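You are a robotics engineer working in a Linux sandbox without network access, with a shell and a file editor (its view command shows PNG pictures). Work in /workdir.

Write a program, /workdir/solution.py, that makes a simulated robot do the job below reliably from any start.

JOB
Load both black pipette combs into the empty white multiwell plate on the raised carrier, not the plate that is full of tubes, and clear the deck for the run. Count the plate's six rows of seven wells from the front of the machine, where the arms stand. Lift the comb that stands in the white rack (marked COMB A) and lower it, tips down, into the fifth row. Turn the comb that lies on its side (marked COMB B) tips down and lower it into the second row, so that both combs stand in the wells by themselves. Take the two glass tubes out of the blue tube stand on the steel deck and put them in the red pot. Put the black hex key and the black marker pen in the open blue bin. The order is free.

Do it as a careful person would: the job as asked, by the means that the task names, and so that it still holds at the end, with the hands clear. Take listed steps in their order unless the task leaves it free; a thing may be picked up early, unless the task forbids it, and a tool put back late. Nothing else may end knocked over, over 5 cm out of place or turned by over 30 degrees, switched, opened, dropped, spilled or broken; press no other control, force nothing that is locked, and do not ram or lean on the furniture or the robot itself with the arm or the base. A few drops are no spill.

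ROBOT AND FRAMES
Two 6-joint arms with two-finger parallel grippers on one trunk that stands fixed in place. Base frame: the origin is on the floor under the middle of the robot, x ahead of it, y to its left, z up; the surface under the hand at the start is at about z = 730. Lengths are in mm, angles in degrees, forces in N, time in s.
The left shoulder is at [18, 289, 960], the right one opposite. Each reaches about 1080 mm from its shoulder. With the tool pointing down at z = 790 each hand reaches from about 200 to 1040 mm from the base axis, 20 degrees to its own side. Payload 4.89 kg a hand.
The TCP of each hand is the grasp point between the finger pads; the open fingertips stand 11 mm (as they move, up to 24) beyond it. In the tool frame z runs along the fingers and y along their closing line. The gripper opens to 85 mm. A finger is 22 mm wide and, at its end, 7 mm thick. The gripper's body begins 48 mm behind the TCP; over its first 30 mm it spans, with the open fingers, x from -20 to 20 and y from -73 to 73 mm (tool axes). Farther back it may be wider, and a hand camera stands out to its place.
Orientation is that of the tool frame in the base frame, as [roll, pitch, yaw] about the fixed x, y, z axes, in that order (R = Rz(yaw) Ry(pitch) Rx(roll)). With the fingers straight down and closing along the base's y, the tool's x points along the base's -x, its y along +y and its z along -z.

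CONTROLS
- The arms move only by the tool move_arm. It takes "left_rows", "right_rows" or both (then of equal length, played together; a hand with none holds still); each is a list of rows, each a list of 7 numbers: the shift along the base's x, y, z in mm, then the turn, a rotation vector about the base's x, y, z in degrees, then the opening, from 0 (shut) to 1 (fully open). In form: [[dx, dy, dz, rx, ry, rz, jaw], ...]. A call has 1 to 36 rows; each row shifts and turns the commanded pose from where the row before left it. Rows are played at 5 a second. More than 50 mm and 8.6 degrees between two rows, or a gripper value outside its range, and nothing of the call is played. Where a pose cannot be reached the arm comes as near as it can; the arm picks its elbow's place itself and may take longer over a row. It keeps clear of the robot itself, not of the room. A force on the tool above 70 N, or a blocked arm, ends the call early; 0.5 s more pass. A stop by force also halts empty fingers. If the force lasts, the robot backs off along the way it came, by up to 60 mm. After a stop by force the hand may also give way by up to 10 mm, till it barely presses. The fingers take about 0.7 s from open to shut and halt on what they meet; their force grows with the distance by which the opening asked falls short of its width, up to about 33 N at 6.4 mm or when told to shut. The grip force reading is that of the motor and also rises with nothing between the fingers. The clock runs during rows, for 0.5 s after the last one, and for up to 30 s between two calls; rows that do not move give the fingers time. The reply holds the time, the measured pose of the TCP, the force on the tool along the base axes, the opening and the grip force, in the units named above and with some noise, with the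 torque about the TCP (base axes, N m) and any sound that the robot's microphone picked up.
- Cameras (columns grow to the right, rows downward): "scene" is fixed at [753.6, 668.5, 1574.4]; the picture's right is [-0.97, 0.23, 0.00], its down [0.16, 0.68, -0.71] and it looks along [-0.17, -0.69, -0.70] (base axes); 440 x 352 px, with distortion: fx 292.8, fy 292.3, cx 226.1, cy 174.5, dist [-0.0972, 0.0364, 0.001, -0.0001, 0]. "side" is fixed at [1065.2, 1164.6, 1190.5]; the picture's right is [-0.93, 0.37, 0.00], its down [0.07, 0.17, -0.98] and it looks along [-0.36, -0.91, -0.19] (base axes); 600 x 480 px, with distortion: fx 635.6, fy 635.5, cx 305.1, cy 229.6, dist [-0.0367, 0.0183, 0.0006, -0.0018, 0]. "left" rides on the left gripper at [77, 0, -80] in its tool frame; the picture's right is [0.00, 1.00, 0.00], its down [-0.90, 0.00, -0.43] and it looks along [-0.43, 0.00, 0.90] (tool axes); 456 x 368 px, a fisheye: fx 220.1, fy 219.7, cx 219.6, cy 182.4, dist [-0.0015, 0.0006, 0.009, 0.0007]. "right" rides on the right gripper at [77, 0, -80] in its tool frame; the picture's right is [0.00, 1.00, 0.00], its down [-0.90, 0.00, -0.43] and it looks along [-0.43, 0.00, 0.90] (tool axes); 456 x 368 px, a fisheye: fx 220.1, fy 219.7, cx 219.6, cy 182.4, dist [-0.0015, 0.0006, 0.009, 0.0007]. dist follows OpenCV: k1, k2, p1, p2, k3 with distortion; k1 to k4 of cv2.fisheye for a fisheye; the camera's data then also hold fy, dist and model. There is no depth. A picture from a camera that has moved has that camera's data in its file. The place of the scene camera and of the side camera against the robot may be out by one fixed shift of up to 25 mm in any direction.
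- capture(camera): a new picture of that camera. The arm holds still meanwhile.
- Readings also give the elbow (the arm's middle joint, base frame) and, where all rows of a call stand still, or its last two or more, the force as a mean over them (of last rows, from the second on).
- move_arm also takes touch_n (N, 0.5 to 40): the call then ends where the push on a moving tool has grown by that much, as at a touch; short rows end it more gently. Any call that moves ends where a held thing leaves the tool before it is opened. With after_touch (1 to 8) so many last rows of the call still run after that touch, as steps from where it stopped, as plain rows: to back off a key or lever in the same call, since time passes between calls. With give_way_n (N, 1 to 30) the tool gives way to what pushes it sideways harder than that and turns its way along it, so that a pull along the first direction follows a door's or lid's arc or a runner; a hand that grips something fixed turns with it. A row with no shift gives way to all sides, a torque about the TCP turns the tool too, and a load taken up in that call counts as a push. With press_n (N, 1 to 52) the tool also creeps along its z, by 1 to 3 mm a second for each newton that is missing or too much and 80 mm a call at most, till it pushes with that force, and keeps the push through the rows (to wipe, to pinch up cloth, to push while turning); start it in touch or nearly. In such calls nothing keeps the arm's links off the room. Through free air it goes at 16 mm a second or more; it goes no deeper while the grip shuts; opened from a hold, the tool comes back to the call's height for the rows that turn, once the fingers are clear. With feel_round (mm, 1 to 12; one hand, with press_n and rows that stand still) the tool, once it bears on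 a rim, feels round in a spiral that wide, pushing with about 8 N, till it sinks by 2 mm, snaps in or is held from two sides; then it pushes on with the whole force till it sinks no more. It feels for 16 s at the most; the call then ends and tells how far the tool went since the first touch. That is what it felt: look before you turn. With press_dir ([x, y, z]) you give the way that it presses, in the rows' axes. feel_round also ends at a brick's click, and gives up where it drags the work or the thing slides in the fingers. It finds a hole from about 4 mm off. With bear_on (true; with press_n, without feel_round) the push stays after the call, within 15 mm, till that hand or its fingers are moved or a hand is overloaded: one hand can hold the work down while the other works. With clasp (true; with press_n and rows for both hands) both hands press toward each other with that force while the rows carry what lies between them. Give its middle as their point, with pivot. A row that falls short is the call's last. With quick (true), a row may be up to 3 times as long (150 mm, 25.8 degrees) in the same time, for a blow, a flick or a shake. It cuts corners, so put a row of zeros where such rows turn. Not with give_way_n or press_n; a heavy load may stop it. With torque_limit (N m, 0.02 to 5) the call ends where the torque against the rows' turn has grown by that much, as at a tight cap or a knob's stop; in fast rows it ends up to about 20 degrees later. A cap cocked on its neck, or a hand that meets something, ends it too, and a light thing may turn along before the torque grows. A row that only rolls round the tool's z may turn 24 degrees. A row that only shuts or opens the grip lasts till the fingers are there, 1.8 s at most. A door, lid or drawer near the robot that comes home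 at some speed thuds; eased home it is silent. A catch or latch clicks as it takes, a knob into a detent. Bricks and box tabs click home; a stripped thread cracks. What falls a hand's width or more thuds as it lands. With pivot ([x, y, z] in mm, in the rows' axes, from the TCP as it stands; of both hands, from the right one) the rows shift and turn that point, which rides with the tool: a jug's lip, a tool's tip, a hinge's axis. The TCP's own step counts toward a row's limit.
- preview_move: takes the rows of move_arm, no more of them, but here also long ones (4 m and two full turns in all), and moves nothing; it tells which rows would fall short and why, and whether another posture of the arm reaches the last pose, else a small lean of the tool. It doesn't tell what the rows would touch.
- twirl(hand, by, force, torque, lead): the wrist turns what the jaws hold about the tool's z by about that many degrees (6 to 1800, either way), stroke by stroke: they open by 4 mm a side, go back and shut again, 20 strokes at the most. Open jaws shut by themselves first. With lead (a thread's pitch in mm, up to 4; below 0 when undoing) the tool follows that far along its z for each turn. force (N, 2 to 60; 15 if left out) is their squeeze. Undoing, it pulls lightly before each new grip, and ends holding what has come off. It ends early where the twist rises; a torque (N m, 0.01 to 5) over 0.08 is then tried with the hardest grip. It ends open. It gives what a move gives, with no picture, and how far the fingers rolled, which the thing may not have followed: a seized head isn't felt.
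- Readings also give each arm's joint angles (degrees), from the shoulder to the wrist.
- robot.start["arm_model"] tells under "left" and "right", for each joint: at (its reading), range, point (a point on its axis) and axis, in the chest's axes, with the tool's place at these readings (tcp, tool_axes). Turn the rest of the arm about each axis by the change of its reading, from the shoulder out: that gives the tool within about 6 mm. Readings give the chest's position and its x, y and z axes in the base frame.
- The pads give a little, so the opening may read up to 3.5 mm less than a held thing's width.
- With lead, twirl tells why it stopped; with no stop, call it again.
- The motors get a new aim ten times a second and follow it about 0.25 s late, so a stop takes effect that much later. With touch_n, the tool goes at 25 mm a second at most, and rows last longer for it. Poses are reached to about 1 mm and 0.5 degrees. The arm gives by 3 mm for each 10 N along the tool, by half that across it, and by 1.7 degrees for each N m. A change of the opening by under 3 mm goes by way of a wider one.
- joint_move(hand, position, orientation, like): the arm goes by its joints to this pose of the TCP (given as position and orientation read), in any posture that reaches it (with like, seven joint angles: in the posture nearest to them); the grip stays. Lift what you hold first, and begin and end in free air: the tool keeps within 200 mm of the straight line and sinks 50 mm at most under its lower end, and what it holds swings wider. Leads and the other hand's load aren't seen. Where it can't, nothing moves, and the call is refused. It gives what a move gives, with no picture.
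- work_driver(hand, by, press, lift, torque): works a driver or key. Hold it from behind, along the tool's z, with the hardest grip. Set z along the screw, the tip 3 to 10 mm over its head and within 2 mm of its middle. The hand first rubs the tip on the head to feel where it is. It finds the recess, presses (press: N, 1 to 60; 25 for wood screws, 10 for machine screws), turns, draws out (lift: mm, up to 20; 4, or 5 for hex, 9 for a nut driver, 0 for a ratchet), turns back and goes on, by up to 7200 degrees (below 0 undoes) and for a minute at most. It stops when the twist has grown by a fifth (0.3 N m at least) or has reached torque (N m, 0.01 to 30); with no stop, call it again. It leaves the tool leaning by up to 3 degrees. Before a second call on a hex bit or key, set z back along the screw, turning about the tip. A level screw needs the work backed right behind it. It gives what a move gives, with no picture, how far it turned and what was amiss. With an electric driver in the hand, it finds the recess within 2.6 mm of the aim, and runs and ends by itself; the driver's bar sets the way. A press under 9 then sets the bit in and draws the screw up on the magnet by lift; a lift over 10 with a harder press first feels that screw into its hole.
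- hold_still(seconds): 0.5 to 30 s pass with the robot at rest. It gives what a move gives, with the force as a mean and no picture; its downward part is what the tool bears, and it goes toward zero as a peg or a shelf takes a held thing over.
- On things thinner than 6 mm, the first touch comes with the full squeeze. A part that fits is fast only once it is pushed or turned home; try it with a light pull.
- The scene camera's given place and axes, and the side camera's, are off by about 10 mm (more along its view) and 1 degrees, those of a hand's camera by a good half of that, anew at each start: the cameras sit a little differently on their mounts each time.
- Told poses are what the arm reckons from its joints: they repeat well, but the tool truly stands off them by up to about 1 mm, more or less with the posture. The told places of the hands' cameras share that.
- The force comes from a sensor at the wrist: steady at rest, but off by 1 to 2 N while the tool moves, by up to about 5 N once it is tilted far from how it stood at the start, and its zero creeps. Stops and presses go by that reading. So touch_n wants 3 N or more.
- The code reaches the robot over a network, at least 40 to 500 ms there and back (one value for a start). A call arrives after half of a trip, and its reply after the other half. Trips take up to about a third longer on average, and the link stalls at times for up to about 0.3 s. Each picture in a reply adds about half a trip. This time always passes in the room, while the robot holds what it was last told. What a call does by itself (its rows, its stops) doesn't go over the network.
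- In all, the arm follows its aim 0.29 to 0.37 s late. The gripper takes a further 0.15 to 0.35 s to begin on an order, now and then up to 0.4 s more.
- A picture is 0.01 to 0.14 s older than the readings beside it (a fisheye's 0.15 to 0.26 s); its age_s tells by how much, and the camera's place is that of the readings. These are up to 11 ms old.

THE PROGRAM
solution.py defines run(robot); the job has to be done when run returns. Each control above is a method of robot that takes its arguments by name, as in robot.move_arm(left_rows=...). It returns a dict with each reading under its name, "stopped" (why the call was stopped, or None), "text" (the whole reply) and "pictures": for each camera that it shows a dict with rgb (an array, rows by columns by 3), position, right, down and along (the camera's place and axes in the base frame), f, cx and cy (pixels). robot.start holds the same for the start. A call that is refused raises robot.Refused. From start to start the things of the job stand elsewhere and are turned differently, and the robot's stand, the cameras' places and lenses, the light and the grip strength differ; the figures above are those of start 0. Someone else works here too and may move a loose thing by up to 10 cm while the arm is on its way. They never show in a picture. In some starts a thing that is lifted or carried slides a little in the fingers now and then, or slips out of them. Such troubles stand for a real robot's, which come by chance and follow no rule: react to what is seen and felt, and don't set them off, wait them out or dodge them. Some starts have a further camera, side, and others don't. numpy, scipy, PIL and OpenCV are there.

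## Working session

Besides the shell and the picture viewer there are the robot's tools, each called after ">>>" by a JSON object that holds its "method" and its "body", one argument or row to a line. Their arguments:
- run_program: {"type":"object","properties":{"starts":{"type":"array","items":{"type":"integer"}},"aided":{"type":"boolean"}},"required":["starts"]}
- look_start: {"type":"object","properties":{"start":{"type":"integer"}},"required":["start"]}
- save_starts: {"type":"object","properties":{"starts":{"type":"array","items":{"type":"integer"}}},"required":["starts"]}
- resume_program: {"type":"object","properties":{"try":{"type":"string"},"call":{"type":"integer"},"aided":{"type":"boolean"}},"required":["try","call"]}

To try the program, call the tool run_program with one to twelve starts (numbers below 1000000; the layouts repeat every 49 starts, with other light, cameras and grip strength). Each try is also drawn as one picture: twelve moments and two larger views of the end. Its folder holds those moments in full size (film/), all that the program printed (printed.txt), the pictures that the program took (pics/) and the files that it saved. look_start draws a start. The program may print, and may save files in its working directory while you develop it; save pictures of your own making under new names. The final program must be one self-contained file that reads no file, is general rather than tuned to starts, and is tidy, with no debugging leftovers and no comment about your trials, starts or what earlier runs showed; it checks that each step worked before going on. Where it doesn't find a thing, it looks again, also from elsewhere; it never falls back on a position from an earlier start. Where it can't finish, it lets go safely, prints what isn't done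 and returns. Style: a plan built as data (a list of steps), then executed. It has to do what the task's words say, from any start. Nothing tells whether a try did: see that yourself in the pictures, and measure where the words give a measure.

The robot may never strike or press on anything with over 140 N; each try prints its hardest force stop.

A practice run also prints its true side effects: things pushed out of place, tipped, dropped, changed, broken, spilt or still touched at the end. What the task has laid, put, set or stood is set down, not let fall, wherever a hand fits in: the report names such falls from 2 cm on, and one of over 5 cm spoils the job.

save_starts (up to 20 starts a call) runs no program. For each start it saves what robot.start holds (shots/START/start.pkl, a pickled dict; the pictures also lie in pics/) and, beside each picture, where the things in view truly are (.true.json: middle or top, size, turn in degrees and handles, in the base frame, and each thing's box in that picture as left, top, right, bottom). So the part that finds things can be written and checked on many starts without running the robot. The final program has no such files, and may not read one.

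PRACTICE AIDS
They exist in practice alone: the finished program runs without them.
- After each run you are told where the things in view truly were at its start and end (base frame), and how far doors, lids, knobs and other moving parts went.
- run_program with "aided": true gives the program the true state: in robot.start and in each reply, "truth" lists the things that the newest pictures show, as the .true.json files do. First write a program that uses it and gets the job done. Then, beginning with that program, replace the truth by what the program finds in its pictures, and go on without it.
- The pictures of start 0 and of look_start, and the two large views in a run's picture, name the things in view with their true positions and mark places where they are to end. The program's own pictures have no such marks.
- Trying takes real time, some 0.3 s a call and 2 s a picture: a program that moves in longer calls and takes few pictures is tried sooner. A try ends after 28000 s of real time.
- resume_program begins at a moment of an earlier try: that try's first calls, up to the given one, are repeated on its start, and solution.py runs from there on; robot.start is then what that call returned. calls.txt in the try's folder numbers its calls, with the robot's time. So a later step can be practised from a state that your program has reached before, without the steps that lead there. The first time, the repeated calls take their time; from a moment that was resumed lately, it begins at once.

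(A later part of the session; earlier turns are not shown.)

```bash
cd /workdir && cat src/p2_view* src/p3_shape*
```

```text
# ---------------------------------------------------------------- pictures

GREY, RED, BLUE, YELLOW = range(4)
FULL_CONTRAST = np.array([0.25, 0.25, 0.2, 0.06])


def pick(image, pixels):
    """Values of an image between its pixels."""
    pixels = np.asarray(pixels, np.float32)
    if pixels.size == 0:
        return np.zeros(pixels.shape[:-1] + image.shape[2:], image.dtype)
    values = cv2.remap(image, pixels.reshape(-1, pixels.shape[-2], 2), None, cv2.INTER_LINEAR,
                       borderMode=cv2.BORDER_REPLICATE)
    return values.reshape(pixels.shape[:-1] + image.shape[2:])


class View:
    """A picture of a fisheye hand camera, with its geometry and colour channels."""

    def __init__(self, picture, mount, tool, gap):
        self.rgb = np.asarray(picture["rgb"], np.float32)
        self.focal = np.array([picture["f"], picture["fy"]])
        self.centre = np.array([picture["cx"], picture["cy"]])
        self.bend = np.r_[np.asarray(picture["dist"])[::-1], 1.0]
        self.given = shift(apply(tool, LENS))
        axes = np.array([picture["right"], picture["down"], picture["along"]]).T
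        self.given[:3, :3] = Rotation.from_matrix(axes).as_matrix()
        self.grey, self.tool, self.gap, self._kept = self.rgb.mean(2), tool, gap, {}
        self.covers = []
        self.remount(mount)

    def remount(self, mount):
        self.camera = self.given @ shift(mount[:3]) @ turn(mount[3:])
        self.eye = self.camera[:3, 3]
        self._kept.pop("field", None)
        return self

    def project(self, points):
        local = (np.asarray(points, float) - self.eye) @ self.camera[:3, :3]
        angle = np.arctan2(np.linalg.norm(local[..., :2], axis=-1), local[..., 2])
        angle = np.minimum(angle, 1.6)
        radius = angle * np.polyval(self.bend, angle ** 2)
        return unit(local[..., :2]) * radius[..., None] * self.focal + self.centre

    def rays(self, pixels):
        flat = (np.asarray(pixels, float) - self.centre) / self.focal
        radius = angle = np.linalg.norm(flat, axis=-1, keepdims=True)
        for _ in range(10):
            angle = angle - 0.8 * (angle * np.polyval(self.bend, angle ** 2) - radius)
        return np.concatenate([unit(flat) * np.sin(angle), np.cos(angle)], -1) @ self.camera[:3, :3].T

    def on_level(self, pixels, height):
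        rays = self.rays(pixels)
        return self.eye + rays * (height - self.eye[2]) / np.minimum(rays[..., 2:], -1e-3)

    def layers(self, blur):
        """Grey, redness, blueness and yellowness of the picture, smoothed."""
        if blur not in self._kept:
            plain = self.rgb[(self.grey > 70) & (self.grey < 225)]
            cast = np.median(plain / plain.mean(1)[:, None], 0)
            unclipped = np.clip((255 - self.rgb.max(2)) / 10, 0, 1)
            red, green, blue = np.moveaxis(self.rgb / cast, 2, 0)
            stack = np.dstack([self.grey, (red - np.maximum(green, blue)).clip(0), (blue - red).clip(0),
                               (np.minimum(red, green) - blue).clip(0) * unclipped])
            self._kept[blur] = cv2.GaussianBlur(stack.astype(np.float32), (0, 0), blur)
        return self._kept[blur]

    @property
    def field(self):
        """Where the picture shows neither the gripper nor the rim of the lens."""
        if "field" not in self._kept:
            field = np.zeros(self.grey.shape, np.uint8)
            cv2.circle(field, tuple(int(v) for v in self.centre), int(1.04 * self.focal[0]), 1, -1)
            field[[0, 1, -2, -1], :] = field[:, [0, 1, -2, -1]] = 0
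            for low, high in hand_boxes(self.gap):
                outline = self.project(apply(self.tool, box_points(low, high, 12)))
                cv2.fillConvexPoly(field, cv2.convexHull(outline.astype(np.int32)), 0)
            self._kept["field"] = cv2.erode(field, np.ones((5, 5), np.uint8))
        return self._kept["field"]

    def shows(self, points):
        """Which points lie in the open field and behind none of the covers."""
        shown = pick(self.field, self.project(points)) > 0
        for cover in self.covers:
            shown &= ~cover.hides(self.eye, points)
        return shown

    def shade(self):
        """The brightness of small dark things as a part of that of their ground."""
        if "shade" not in self._kept:
            disc = cv2.getStructuringElement(cv2.MORPH_ELLIPSE, (27, 27))
            ground = cv2.morphologyEx(cv2.GaussianBlur(self.grey, (0, 0), 1), cv2.MORPH_CLOSE, disc)
            self._kept["shade"] = self.grey / np.maximum(ground, 1), ground
        return self._kept["shade"]

    def marks(self, layer):
        """Pixels of a strong colour; for the grey layer, those of small dark things."""
        if layer == GREY:
            mask = cv2.GaussianBlur(self.shade()[0], (0, 0), 0.8) < 0.72
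        else:
            smooth = self.layers(1.5)
            mask = smooth[..., layer] > 1.2 * FULL_CONTRAST[layer] * (smooth[..., GREY] + 25)
        return np.argwhere(mask & (self.field > 0))[:, ::-1]

    def dark_spots(self, cut):
        """Middles of the small dark spots that lie on a light ground."""
        if cut not in self._kept:
            self._kept[cut] = self._spots(cut)
        return self._kept[cut]

    def _spots(self, cut):
        shade, ground = self.shade()
        count, labels, stats, _ = cv2.connectedComponentsWithStats(
            ((shade < cut) & (ground > 90)).astype(np.uint8))
        spots = []
        for label in range(1, count):
            x, y, width, height, area = stats[label]
            if area < 14 or max(width, height) > 27 or min(x, y) < 3 \
                    or x + width > shade.shape[1] - 3 or y + height > shade.shape[0] - 3:
                continue
            patch = np.s_[y - 1:y + height + 1, x - 1:x + width + 1]
            weight = cv2.dilate((labels[patch] == label).astype(np.uint8), np.ones((3, 3))) \
                * np.clip((cut + 0.12 - shade[patch]) / 0.24, 0, 1)
            spots.append([(weight * index).sum() / weight.sum() for index in np.mgrid[patch][::-1]])
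        return np.array(spots).reshape(-1, 2)


# ---------------------------------------------------------------- grids of holes

class Grid:
    """Level rows of dark holes. In its frame x counts the rows away from the robot."""

    def __init__(self, rows, row_pitch, heights, cut):
        self.counts, self.pitch = np.array([rows, 7]), np.array([row_pitch, 28.32])
        self.heights, self.cut = heights, cut
        index = np.array(list(np.ndindex(rows, 7))) - (self.counts - 1) / 2
        self.holes = np.c_[index * self.pitch, np.zeros(len(index))]

    def find(self, view):
        """The pose of the grid if a picture shows it from end to end, else None."""
        rays = view.rays(view.dark_spots(self.cut))
        rays = rays[rays[:, 2] < -0.5]
        spots = (rays[:, 0] + 1j * rays[:, 1]) / -rays[:, 2]
        best = (0.55 * len(self.holes), 0.0, None)
        for origin in spots:
            for neighbour in spots[np.argsort(np.abs(spots - origin))[1:5]]:
                scale = (neighbour - origin) / (1j * self.pitch[1])
                if self.heights[0] < view.eye[2] - 1 / abs(scale) < self.heights[1] and scale.real > 0:
                    best = max(best, self._grow(view, spots, origin, scale), key=lambda b: b[:2])
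        return best[2]

    def _grow(self, view, spots, origin, scale):
        """Spread a lattice from one spot: how many spots it takes in, how well, and its pose."""
        for reach in (1, 2, 6):
            local = (spots - origin) / scale
            index = np.round(np.c_[local.real, local.imag] / self.pitch)
            ideal = (index * self.pitch) @ [1, 1j]
            good = (np.abs(local - ideal) < 4.5) & (np.abs(index) <= np.minimum(reach, self.counts - 1)).all(1)
            if good.sum() < 2:
                return 0, 0.0, None
            (scale, origin), *_ = np.linalg.lstsq(np.c_[ideal, ideal * 0 + 1][good], spots[good], rcond=None)
        index = index[good]
        corners = -np.array(list(np.ndindex(*self.counts)))
        inside = ((index >= corners[:, None]) & (index < corners[:, None] + self.counts)).all(2).sum(1)
        middle = ((corners[inside.argmax()] + (self.counts - 1) / 2) * self.pitch) @ [1, 1j]
        middle = (origin + scale * middle) / abs(scale)
        pose = placed(view.eye[0] + middle.real, view.eye[1] + middle.imag,
                      view.eye[2] - 1 / abs(scale), np.degrees(np.angle(scale)))
        certain = (inside > inside.max() - min(self.counts) / 3).sum() == 1
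        return inside.max(), -np.abs(local - ideal)[good].mean(), pose if certain else None

    def match(self, view, pose, gate):
        """The holes that have a dark spot within gate pixels, and those spots."""
        spots = np.r_[view.dark_spots(self.cut), [[-99.0, -99.0]]]
        distance = np.linalg.norm(view.project(apply(pose, self.holes))[:, None] - spots, axis=2)
        good = distance.min(1) < gate
        return self.holes[good], spots[distance.argmin(1)[good]]

    def calibrate(self, views):
        """The grid's pose and the camera's mount from pictures with differently turned hands."""
        found = [(view, self.find(view.remount(np.zeros(6)))) for view in views]
        found = [(view, pose) for view, pose in found if pose is not None]
        if len(found) < 3:
            raise Failed("too few clear pictures of the holes")
        guess = np.median([np.r_[pose[:3, 3], bearing(pose[:3, 0])] for _, pose in found], axis=0)
        seen = [(view, *self.match(view, pose, 4.0)) for view, pose in found
                if np.linalg.norm(pose[:3, 3] - guess[:3]) < 45]
        unknown = np.r_[guess, np.zeros(6)]

        def errors(values):
            misses = [view.remount(values[4:]).project(apply(placed(*values[:4]), holes)) - spots
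                      for view, holes, spots in seen]
            return np.r_[np.concatenate(misses).ravel(), 0.3 * values[4:] / [6, 6, 15, 0.6, 0.6, 0.6]]

        for gate in (4.0, 2.0, 1.2, None):
            fit = least_squares(errors, unknown, loss="soft_l1", f_scale=0.4)
            unknown = fit.x
            if gate:
                seen = [(view, *self.match(view.remount(unknown[4:]), placed(*unknown[:4]), gate))
                        for view in views]
        if sum(len(holes) > 0.45 * len(self.holes) for _, holes, _ in seen) < 4 or fit.fun.std() > 0.5:
            raise Failed("the pictures of the holes do not agree")
        return placed(*unknown[:4]), unknown[4:]


WELLS = Grid(6, 30.25, (DECK + 150, DECK + 350), 0.5)
RACK_HOLES = Grid(1, 30.0, (DECK + 5, DECK + 90), 0.6)



# ---------------------------------------------------------------- shapes and their edges

# How the outline of a part shows: (layer, sign of inside against outside or 0, weight)
BLACK, WHITE, PLAIN = [(GREY, -1, 1.0)], [(GREY, 1, 1.0)], [(GREY, 0, 1.0)]
GLASS, CREAM = [(GREY, 0, 0.5)], [(GREY, 0, 1.0), (YELLOW, 1, 1.0)]


class Solid:
    """A convex part between two rings of corners."""

    def __init__(self, lower, upper, look, opaque=True, crease=0.5):
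        self.corners, self.look, self.opaque, self.crease = np.r_[lower, upper], look, opaque, crease
        count, middle = len(lower), self.corners.mean(0)
        this, following = np.arange(count), np.roll(np.arange(count), -1)
        faces = [[a, b, b + count] for a, b in zip(this, following)]
        faces = self.corners[faces + [[0, 1, 2], [count, count + 1, count + 2]]]
        normals = unit(np.cross(faces[:, 1] - faces[:, 0], faces[:, 2] - faces[:, 0]))
        self.normals = normals * np.sign(((faces[:, 0] - middle) * normals).sum(1))[:, None]
        self.offsets = (faces[:, 0] * self.normals).sum(1)
        self.ends = self.corners[np.r_[np.c_[this, following], np.c_[this, following] + count,
                                       np.c_[following, following + count]]]
        self.sides = np.c_[np.tile(this, 3), np.r_[this * 0 + count, this * 0 + count + 1, following]]
        self.sharp = self.normals[self.sides].prod(1).sum(1) < 0.75

    def edges(self, eye, spacing):
        """Points on the edges that face an eye, their outward directions and how they show."""
        facing = (self.normals @ eye > self.offsets)[self.sides].sum(1)
        chosen = np.flatnonzero((facing == 1) | ((facing == 2) & self.sharp & (self.crease > 0)))
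        runs = self.ends[chosen, 1] - self.ends[chosen, 0]
        outward = unit(np.cross(runs, self.ends[chosen, 0] - eye))
        outward *= np.sign((outward * self.normals[self.sides[chosen]].sum(1)).sum(1))[:, None]
        sights = self.ends[chosen].mean(1) - eye
        lengths = np.linalg.norm(np.cross(runs, unit(sights)), axis=1) / np.linalg.norm(sights, axis=1)
        passed = np.r_[0, np.cumsum(lengths)]
        marks = np.arange(spacing / 2, passed[-1], spacing)
        edge = np.searchsorted(passed, marks) - 1
        points = self.ends[chosen[edge], 0] + runs[edge] * ((marks - passed[edge]) / lengths[edge])[:, None]
        rows, outline = np.c_[points, outward[edge]], facing[chosen[edge]] == 1
        groups = [(outline, look) for look in self.look] + [(~outline, (GREY, 0, self.crease))]
        return np.vstack([np.c_[rows[mask], np.tile(look, (mask.sum(), 1))] for mask, look in groups])

    def hides(self, eye, points):
        """Which points lie behind or inside this part."""
        start = self.normals @ eye - self.offsets + 0.05
        slope = (points - eye) @ self.normals.T
        cut = -start / np.where(np.abs(slope) < 1e-9, 1e-9, slope)
        enter, leave = np.where(slope < 0, cut, 0).max(1), np.where(slope >= 0, cut, 1).min(1)
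        return enter < leave


def prism(ring, low, high, look, pose=np.eye(4), taper=1.0, **options):
    ring, middle = np.array(ring, float), np.mean(ring, 0)
    lower = np.c_[ring, np.full(len(ring), low)]
    upper = np.c_[middle + (ring - middle) * taper, np.full(len(ring), high)]
    return Solid(apply(pose, lower), apply(pose, upper), look, **options)


def block(low, high, look, **options):
    ring = [(low[0], low[1]), (high[0], low[1]), (high[0], high[1]), (low[0], high[1])]
    return prism(ring, low[2], high[2], look, **options)


def rod(x, y, radius, low, high, look, **options):
    angles = np.radians(np.arange(0, 360, 15))
    return prism(np.c_[np.cos(angles), np.sin(angles)] * radius + [x, y], low, high, look, **options)


def moved(pose, moves, about):
    """A pose after each of some small moves (shift and rotation vector) in the frame given."""
    steps = np.tile(np.eye(4), (len(moves), 1, 1))
    steps[:, :3, :3] = Rotation.from_rotvec(moves[:, 3:], degrees=True).as_matrix()
    steps[:, :3, 3] = moves[:, :3]
    return about @ steps @ inverse(about) @ pose


class Shape:
    """Convex parts that can be fitted to the edges in pictures; grain is the size of its features."""

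    def __init__(self, parts, grain):
        self.parts, self.grain = parts, grain
        self.corners = np.vstack([part.corners for part in parts])

    def edges(self, view, pose, spacing=4.0):
        """Rows of point, outward direction, layer, sign and weight in view, and the weight out of it."""
        eye = apply(inverse(pose), view.eye)
        rows = np.vstack([part.edges(eye, spacing / view.focal[0]) for part in self.parts])
        for part in self.parts:
            if part.opaque:
                rows = rows[~part.hides(eye, rows[:, :3] + 0.1 * rows[:, 3:6])]
        shown = view.shows(apply(pose, rows[:, :3]))
        return rows[shown], rows[~shown, 8].sum()

    def coarseness(self, view, pose):
        """The grain in pixels."""
        return self.grain * view.focal[0] / np.linalg.norm(apply(pose, self.corners.mean(0)) - view.eye)

    @staticmethod
    def _drawn(view, pose, rows):
        pixels = view.project(apply(pose, rows[:, :3]))
        return pixels, unit(view.project(apply(pose, rows[:, :3] + 0.3 * rows[:, 3:6])) - pixels)

    @staticmethod
    def _steps(view, rows, pixels, outward, scale):
        """The step across each edge, signed as expected, and the step that counts as a full one."""
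        image = view.layers(0.6 * scale)
        inner, outer = pick(image, pixels - scale * outward), pick(image, pixels + scale * outward)
        layer = rows[:, 6].astype(int)
        step = (inner - outer)[..., np.arange(len(rows)), layer]
        full = FULL_CONTRAST[layer] * ((inner + outer)[..., GREY] / 2 + 25)
        return np.where(rows[:, 7] == 0, np.abs(step), step * rows[:, 7]), full

    def agreement(self, views, trials, coarse):
        """How well the pictures show the shape's edges at poses close to the first one."""
        total, weight = np.zeros(len(trials)), 1.0
        for view in views:
            scale = np.clip(np.round(2 * coarse * self.coarseness(view, trials[0])) / 2, 1.5, 8)
            rows, unseen = self.edges(view, trials[0], 2.5 * scale)
            pixels = view.project(rows[:, :3] @ trials[:, :3, :3].transpose(0, 2, 1) + trials[:, None, :3, 3])
            step, full = self._steps(view, rows, pixels, self._drawn(view, trials[0], rows)[1], scale)
            total += (np.tanh(step / full) * (pick(view.field, pixels) > 0)) @ rows[:, 8]
            weight += rows[:, 8].sum() + 0.25 * unseen
        return total / weight

    def score(self, views, pose):
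        """The part of the shape's edges that meets sharp edges in the pictures."""
        total, weight = 0.0, 1.0
        for view in views:
            rows, unseen = self.edges(view, pose)
            misses, weights = self._misses(view, pose, rows, 2.5)
            total += weights @ np.exp(-0.5 * (misses / 1.2) ** 2)
            weight += rows[:, 8].sum() + 0.25 * unseen
        return total / weight

    def search(self, views, pose, spread, about):
        """The best pose within about the spread (mm and degrees, in the frame given) of a guess."""
        random, best, width = np.random.default_rng(1), np.zeros(6), np.array(spread, float)
        for coarse in (1.0, 1.0, 0.8, 0.6, 0.5, 0.4, 0.3):
            moves = np.r_[[best], best + width * random.standard_normal((300, 6))]
            value = self.agreement(views, moved(pose, moves, about), coarse)
            value -= 0.002 * ((moves / np.maximum(spread, 1e-6)) ** 2).sum(1)
            leaders = moves[np.argsort(-value)[:10]]
            best, width = leaders[0], 0.35 * width + 0.65 * np.sqrt(((leaders - leaders[0]) ** 2).mean(0))
        return self.refine(views, pose, spread, about, best)

    def refine(self, views, pose, spread, about, move=np.zeros(6)):
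        """Pull the shape's edges onto the nearest edges of the pictures."""
        stiffness = 4 / np.maximum(spread, 1e-3) ** 2
        for reach in (3.5, 3.0, 2.5, 2.0, 2.0, 1.5):
            now, *nudged = moved(pose, move + np.r_[[np.zeros(6)], 0.05 * np.eye(6)], about)
            found = []
            for view in views:
                rows = self.edges(view, now)[0]
                pixels, outward = self._drawn(view, now, rows)
                slopes = [((view.project(apply(trial, rows[:, :3])) - pixels) * outward).sum(1) / 0.05
                          for trial in nudged]
                found.append((np.transpose(slopes), *self._misses(view, now, rows, reach)))
            slopes, misses, weights = map(np.concatenate, zip(*found))
            step = np.zeros(6)
            for _ in range(5):
                trusted = slopes.T * weights / (1 + ((misses - slopes @ step) / (0.4 * reach)) ** 2) ** 2
                step = np.linalg.solve(trusted @ slopes + np.diag(stiffness), trusted @ misses - stiffness * move)
            move = move + step
        return moved(pose, move[None], about)[0]

    def _misses(self, view, pose, rows, reach):
        """How far outward of each edge point the picture has an edge, and how much that counts."""
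        pixels, outward = self._drawn(view, pose, rows)
        offsets = np.arange(-reach - 0.5, reach + 0.6, 0.5)
        step, full = self._steps(view, rows, pixels + offsets[:, None, None] * outward, outward, 1.0)
        offsets, before, middle, after = offsets[1:-1], step[:-2], step[1:-1], step[2:]
        strength = np.tanh(middle / full[1:-1]).clip(0) * (middle >= before) * (middle > after)
        best = (strength * np.exp(-0.5 * (offsets[:, None] / reach) ** 2)).argmax(0), np.arange(len(rows))
        between = 0.25 * (after - before)[best] / np.maximum((2 * middle - before - after)[best], 1e-6)
        return offsets[best[0]] + between.clip(-0.25, 0.25), rows[:, 8] * strength[best] ** 1.5
```

```bash
cd /workdir && cat src/p4_things* src/p5_cell*
```

```text
# ---------------------------------------------------------------- the things of the job

class Thing:
    """A kind of thing: its shape, the room it takes and what gives it away in a picture.

    The mark is a layer of the picture and a point of the thing that stands out in it; the
    rests are the ways it can lie on the deck; after a turn by the period it looks the same.
    """

    def __init__(self, shape, bulk, mark, least, rests=(np.eye(4),), period=360):
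        self.shape, self.bulk, self.least, self.period = shape, bulk, least, period
        self.layer, self.mark = mark
        self.rests = [shift(0, 0, DECK - apply(rest, shape.corners)[:, 2].min().clip(max=0)) @ rest
                      for rest in rests]
        self.middle = (shape.corners.min(0) + shape.corners.max(0)) / 2
        self.radius = np.linalg.norm(shape.corners - self.mark, axis=1).max()
        self.points = np.vstack([box_points(*box[:2], 14) for box in bulk])

    def track(self, views, pose, reach=2.0):
        """(score, pose) of the best fit on the same level within some grains of a pose."""
        spread = reach * self.shape.grain
        swing = np.degrees(spread / self.radius) if self.period else 0.0
        pose = self.shape.search(views, pose, [spread, spread, 0, 0, 0, swing], shift(apply(pose, self.mark)))
        return self.shape.score(views, pose), pose

    def guesses(self, view, allowed, floor):
        """Rough (agreement, pose) pairs: the best few for each patch of marks in a picture."""
        step, found = 1.3 * self.shape.grain, {}
        stride = 30 / np.ceil(30 / np.degrees(1.3 * step / self.radius))
        fan = sorted(np.arange(stride / 2 - 15, 15, stride), key=abs) if self.period else [0]
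        for rest in self.rests:
            mark = apply(rest, self.mark)
            spots = view.on_level(view.marks(self.layer), mark[2] + floor)
            steep = unit(view.eye - spots)[:, 2] > 0.6
            spots = np.unique(np.round(spots[steep & allowed(spots) & view.shows(spots), :2] / step), axis=0)
            patches, centred = np.floor(spots * step / 90), shift(-mark[0], -mark[1], floor) @ rest
            for patch in np.unique(patches, axis=0):
                here = spots[(patches == patch).all(1)] * step
                here = here[np.argsort(np.linalg.norm(here - here.mean(0), axis=1))]
                for yaw in range(0, self.period or 1, 30):
                    trials = np.repeat([turn(Z, yaw + more) @ centred for more in fan], len(here), axis=0)
                    trials[:, :2, 3] += np.tile(here, (len(fan), 1))
                    value = self.shape.agreement([view], trials, 1.0)
                    found.setdefault(tuple(patch), []).append((value.max(), trials[value.argmax()]))
        return [guess for group in found.values() for guess in sorted(group, key=lambda g: -g[0])[:4]]

    def spot(self, views, allowed, floor=0.0):
        """(score, pose) of the best fit anywhere in the pictures that is allowed."""
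        def showing(pose):
            return [view for view in views if view.shows(apply(pose, [self.mark]))[0]]

        guesses = [(value + self.shape.agreement(showing(pose), pose[None], 1.0)[0], pose)
                   for view in views for value, pose in self.guesses(view, allowed, floor)
                   if showing(pose) and allowed(apply(pose, self.points)).mean() > 0.85]
        tried = []
        for _, pose in sorted(guesses, key=lambda guess: -guess[0]):
            if len(tried) < 8 and all(np.any(np.greater(apart(pose, other), (self.shape.grain, 10)))
                                      for other in tried):
                tried.append(pose)
        fits = [self.track(showing(pose), pose, 1.2) for pose in tried]
        return max(fits, key=lambda fit: fit[0], default=(0.0, None))


def pipette(y=0.0):
    """The parts of one glass tube that stands on its white tip."""
    return [rod(0, y, 4, 1.8, 16.3, PLAIN, crease=0), rod(0, y, 7.3, 25.6, 90.6, GLASS, opaque=False, crease=0),
            rod(0, y, 11.5, 90.6, 92, PLAIN, opaque=False, crease=0)]


def comb_shape():
    """Origin at the middle tip, x from the glass toward the back plate, z along the handle."""
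    parts = [block((0, -100, 61), (25, 100, 88.3), BLACK, crease=0),
             block((8, -100, 52.5), (25, 100, 62), BLACK, crease=0),
             block((11.5, -100, 87), (25, 100, 100.3), BLACK, crease=0),
             block((25, -100, 60.5), (30.2, 100, 100.3), PLAIN), block((11.5, -100, 100.3), (30.2, 100, 105.5), PLAIN),
             block((3.5, -51.5, 105.5), (30.6, 51.5, 113.5), CREAM), block((4, -29, 113.5), (31, 29, 120.8), CREAM),
             rod(HANDLE_X, 0, 12.5, 120.8, 161, PLAIN)]
    for y in WELLS.holes[:7, 1]:
        parts += pipette(y) + [rod(0, y, 8.2, 76.3, 81.2, GLASS, crease=0)]
    return Shape(parts, 6.0)


def bin_shape():
    """Origin under the middle of the floor, x toward the low front."""
    blue = dict(look=[(BLUE, 1, 1.0)], crease=0)
    walls = [prism([(side * 66, 0), (side * 70, 0), (side * 75, 124.5), (side * 71, 124.5)], -114, 114,
                   pose=turn(unit(X + Y + Z), 120), **blue) for side in (-1, 1)]
    return Shape(walls + [block((-111, -69, 0), (111, 69, 5), **blue), block((111, -69, 0), (117, 69, 69), **blue),
                          block((-112, -72, 0), (-110, 72, 114), **blue),
                          block((-117, -74, 113), (-107, 74, 124.5), **blue)], 14.0)


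HANDLE_X = 16.5
FLOOR = 5.0                                  # of the pot and the bin, above the deck
LYING = shift(0, 0, 9) @ turn(Y, 90)

COMB = Thing(comb_shape(),
             [((-7, -92, 0), (7, 92, 52)), ((-12, -101, 52), (31, 101, 105)), ((3, -52, 105), (31, 52, 121)),
              ((4, -12.5, 121), (29, 12.5, 161), 12.5)],
             (GREY, (14, 14, 58)), 0.33, rests=(turn(Y, 90), turn(Y, -85)))
BIN = Thing(bin_shape(),
            [((-118, -76, 0), (118, -66.5, 65)), ((-118, -76, 65), (118, -69.5, 126)),
             ((-118, 66.5, 0), (118, 76, 65)), ((-118, 69.5, 65), (118, 76, 126)),
             ((-118, -76, 0), (-109, 76, 110)), ((-118, -76, 110), (-100, 76, 126)),
             ((108, -76, 0), (118, 76, 70))],
            (BLUE, (0, 0, 60)), 0.2)
POT = Thing(Shape([rod(0, 0, 38.7, 0, 86, [(RED, 1, 1.0)], taper=1.22, crease=0)], 10.0),
            [((-47, -47, 0), (47, 47, 86), 47, 5)], (RED, (0, 0, 60)), 0.3, period=0)
STAND = Thing(Shape([block((-20.3, -92.7, 15), (20.3, 92.7, 50.5), [(BLUE, 1, 1.0)])], 8.0),
              [((-21, -93, 0), (21, 93, 50)), ((-25, -97, 0), (25, 97, 9))], (BLUE, (0, 0, 50)), 0.3, period=180)
TUBE = Thing(Shape(pipette(), 3.0),
             [((-7.5, -7.5, 0), (7.5, 7.5, 88), 7.5), ((-11.5, -11.5, 88), (11.5, 11.5, 92), 11.5)],
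             (GREY, (0, 0, 90)), 0.2)
PEN = Thing(Shape([rod(0, 0, 9, 18, 67, BLACK, pose=LYING, crease=0.7),
                   rod(0, 0, 8.3, -60.5, 18, GLASS, pose=LYING, crease=0),
                   rod(0, 0, 8.4, -67.5, -60.5, BLACK, pose=LYING, crease=0.7)], 6.0),
            [((-68, -9, 0), (68, 9, 18))], (GREY, (42, 0, 9)), 0.4)
KEY = Thing(Shape([block((-47.5, -2.5, 1), (44, 2.5, 4), BLACK, crease=0),
                   block((42.5, 1, 1), (47.5, 33, 4), BLACK, crease=0)], 3.5),
            [((-48, -3, 0), (48, 3, 5)), ((42, -3, 0), (48, 33, 5))], (GREY, (20, 0, 2.5)), 0.4,
            rests=(np.eye(4), shift(0, 0, 5) @ turn(X, 180)))


# ---------------------------------------------------------------- what the robot knows of the deck

THINGS = {"bin": BIN, "pot": POT, "stand": STAND, "pen": PEN, "key": KEY, "tube": TUBE,
          "comb A": COMB, "comb B": COMB}

# The machine as boxes in the frame of the empty plate's wells, and the rack in that of its free holes
MACHINE = {"carrier": [((-140, -385, -52), (140, 128, 14)), ((-98, -430, -260), (140, 30, -52))],
           "conveyor": [((195, -600, -260), (420, 900, 43)), ((145, -600, -260), (195, 130, -17)),
                        ((145, 505, -260), (195, 900, -17))],
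           "panel": [((-285, -800, -260), (0, -505, -147))],
           "left end": [((0, 640, -260), (420, 1000, -107)), ((-280, 700, -260), (0, 900, -217)),
                        ((-280, 880, -260), (0, 1100, 3))]}
RACK = ((-88, -112, -44), (32, 112, 0))
WELL_TOP, WELL_BOTTOM = 12.0, -24.0           # from the level at which the wells look dark
RACK_ROWS, RACK_DEPTH = 69.0, 38.0

# Where the cameras look first, and the hand attitudes (heading, lean, spin) that calibrate them
PLATE_LOOKOUTS = [(830, -180), (890, -240), (890, -110), (750, -240), (750, -110), (830, 20), (830, -380)]
RACK_LOOKOUTS = [(680, 340), (720, 260), (720, 420), (600, 340), (780, 340), (660, 160), (660, 520)]
DECK_LOOKOUTS = {"right": [(450, -430), (450, -130), (660, -130), (470, 150), (640, -450), (680, 150)],
                 "left": [(880, 100), (620, 120), (820, 330), (470, 300), (470, 0)]}
PLATE_ATTITUDES = [(0, 20, -130), (-30, 30, -100), (30, 30, -100), (-60, 30, -160),
                   (0, 30, 100), (0, 15, 140), (90, 30, 120)]
RACK_ATTITUDES = [(0, 25, -90, -25), (-90, 30, -90, -25), (180, 30, -60, -25), (0, -22, 0, 0),
                  (180, 30, 60, 25), (135, 30, 90, 25), (0, 25, 90, 25)]


class Cell:
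    """The two arms, and the poses of all that has been found so far."""

    def __init__(self, robot):
        self.robot, self.reading = robot, robot.start
        self.left, self.right = Arm(self, "left"), Arm(self, "right")
        self.poses, self.plate, self.rack = {}, None, None
        self.obstacles = {"deck": [Obstacle(np.eye(4), (150, -1500, 0), (1600, 1500, DECK))],
                          "unseen deck": [Obstacle(np.eye(4), (280, -1500, 0), (1600, 1500, DECK + 170))],
                          "unseen machine": [Obstacle(np.eye(4), (600, -700, 0), (1600, 20, DECK + 290))]}

    def other(self, arm):
        return self.left if arm is self.right else self.right

    def note(self, name, pose):
        """Remember where a thing is; None if it is in a hand or lost."""
        self.poses[name] = pose
        self.obstacles[name] = [] if pose is None else [Obstacle(pose, *box) for box in THINGS[name].bulk]

    def around(self, name):
        """The obstacles that can hide a thing or be in its place."""
        skip = (name, "deck", "unseen deck", "pen", "key", "tube")
        return [box for key, group in self.obstacles.items() if key not in skip for box in group]

    def covered(self, name, views):
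        for view in views:
            view.covers = self.around(name)
        return views

    def park(self, arm):
        side = 1 if arm is self.left else -1
        goal = shift(320, 600 * side, 1180) @ pointing(20 * side)
        if apart(arm.pose, goal)[0] > 30:
            arm.travel(goal, settle=0)

    def use(self, arm):
        self.park(self.other(arm))
        return arm

    def look_at(self, arm, point, distance, spin=0):
        """A picture of a point from above, with the least lean that the arm's reach allows."""
        heading = arm.heading(point)
        return arm.look_from(viewpoint(point, distance + more, pointing(heading + veer, lean, spin))
                             for lean in (0, 12, 24, 36, 48) for more in (0, 60) for veer in (0, 25, -25))

    # -- the fixed things, which also calibrate the cameras

    def _calibrate(self, arm, grid, lookouts, viewpoints):
        for lookout in lookouts:
            view = arm.look_from(lookout)
            rough = grid.find(view) if view else None
            if rough is not None:
                views = [view] + [arm.look_from(choices) for choices in viewpoints(rough[:3, 3])]
                try:
                    pose, arm.mount = grid.calibrate([view for view in views if view])
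                    return pose
                except Failed as trouble:
                    print(f"{arm.side} camera: {trouble}")
        raise Failed("no grid of holes found")

    def find_plate(self):
        def above(point, heading, lean, spin):
            return [shift(point) @ pointing(heading, lean + more, spin) @ shift(-LENS) for more in (0, 6, 12)]

        self.plate = self._calibrate(
            self.use(self.right), WELLS,
            [above((x, y, DECK + 550), 0, 20, -130) for x, y in PLATE_LOOKOUTS],
            lambda middle: [above(middle + (-5, 0, 230), *attitude) for attitude in PLATE_ATTITUDES])
        del self.obstacles["unseen machine"]
        self.obstacles.update({name: [Obstacle(self.plate, *box) for box in boxes]
                               for name, boxes in MACHINE.items()})

    def find_rack(self):
        self.rack = self._calibrate(
            self.use(self.left), RACK_HOLES,
            [[shift(x, y, DECK + 420) @ pointing(0, -12) @ shift(-LENS)] for x, y in RACK_LOOKOUTS],
            lambda middle: [[viewpoint(middle, distance, pointing(*attitude[:3]), 10, attitude[3])
                             for distance in (260, 300, 340)] for attitude in RACK_ATTITUDES])
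        self.obstacles["rack"] = [Obstacle(self.rack, *RACK)]
        view = self.look_at(self.left, apply(self.rack, (-RACK_ROWS, 0, 60)), 260)
        guesses = [self.rack @ shift(row, 0, -RACK_DEPTH) @ turn(Z, facing)
                   for row in (-RACK_ROWS, RACK_ROWS) for facing in (0, 180)]
        score, pose = max((self.standing("comb A", [view], guess) for guess in guesses), key=lambda fit: fit[0])
        self.note("comb A", pose if score > COMB.least else None)
        view = self.look_at(self.left, np.array([*DECK_LOOKOUTS["left"][0], DECK]), 380)
        self.spot("comb B", [view])

    def row(self, number):
        """The frame of a comb that stands upright in this row, counted from the front."""
        return self.plate @ shift(WELLS.holes[7 * (number - 1), 0], 0, WELL_BOTTOM)

    # -- the loose things

    def standing(self, name, views, guess):
        """(score, pose) of a comb that stands in holes near a guess."""
        self.covered(name, views)
        pose = COMB.shape.search(views, guess, [3, 2, 3, 0.7, 6, 1.5], guess @ shift(0, 0, 35))
        return COMB.shape.score(views, pose), pose

    def spot(self, name, views):
        """Look for a thing anywhere on the deck in these pictures; True if it is there."""
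        def allowed(points):
            room = np.min([box.distance(points) for box in self.around(name)], axis=0)
            return (room > -2) & (points[:, 0] > 200) & (np.hypot(points[:, 0], points[:, 1]) < 1150)

        score, pose = THINGS[name].spot(self.covered(name, views), allowed)
        if score > THINGS[name].least:
            self.note(name, pose)
        return score > THINGS[name].least

    def confirm(self, name, view):
        """Find a thing again in a picture, where it was or anywhere else; True if it is there."""
        if self.poses.get(name) is not None:
            score, pose = THINGS[name].track(self.covered(name, [view]), self.poses[name])
            if score > THINGS[name].least:
                self.note(name, pose)
                return True
        return self.spot(name, [view])

    def survey(self):
        """Find the loose things in pictures of the whole deck."""
        arm, views = self.use(self.right), []
        for x, y in DECK_LOOKOUTS["right"]:
            views += filter(None, [self.look_at(arm, np.array([x, y, DECK]), 420)])
            if len(views) >= 4 and all([self.spot(name, views) for name in ("bin", "pot", "stand")]):
                break
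        else:
            raise Failed("the bin, the pot and the stand were not all seen")
        self.obstacles.pop("unseen deck", None)
        for name in ("pen", "key"):
            self.spot(name, views)

    def locate(self, name, arm):
        """The pose of a thing from a close picture; it is searched for if it isn't where it was."""
        thing = THINGS[name]
        sweep = [(hand, np.array([x, y, DECK])) for hand in (arm, self.other(arm))
                 for x, y in DECK_LOOKOUTS[hand.side]]
        while True:
            last = self.poses.get(name)
            if last is not None:
                for distance, spin in ((170, 0), (330, 60)):
                    view = self.look_at(self.use(arm), apply(last, thing.middle), distance + thing.radius, spin)
                    if view and self.confirm(name, view):
                        return self.poses[name]
                self.note(name, None)
                sweep.sort(key=lambda stop: np.linalg.norm(stop[1] - last[:3, 3]))
            if not sweep:
                raise Failed(f"the {name} is nowhere to be seen")
            hand, point = sweep.pop(0)
            view = self.look_at(self.use(hand), point, 380)
            if view:
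                self.spot(name, [view])
```

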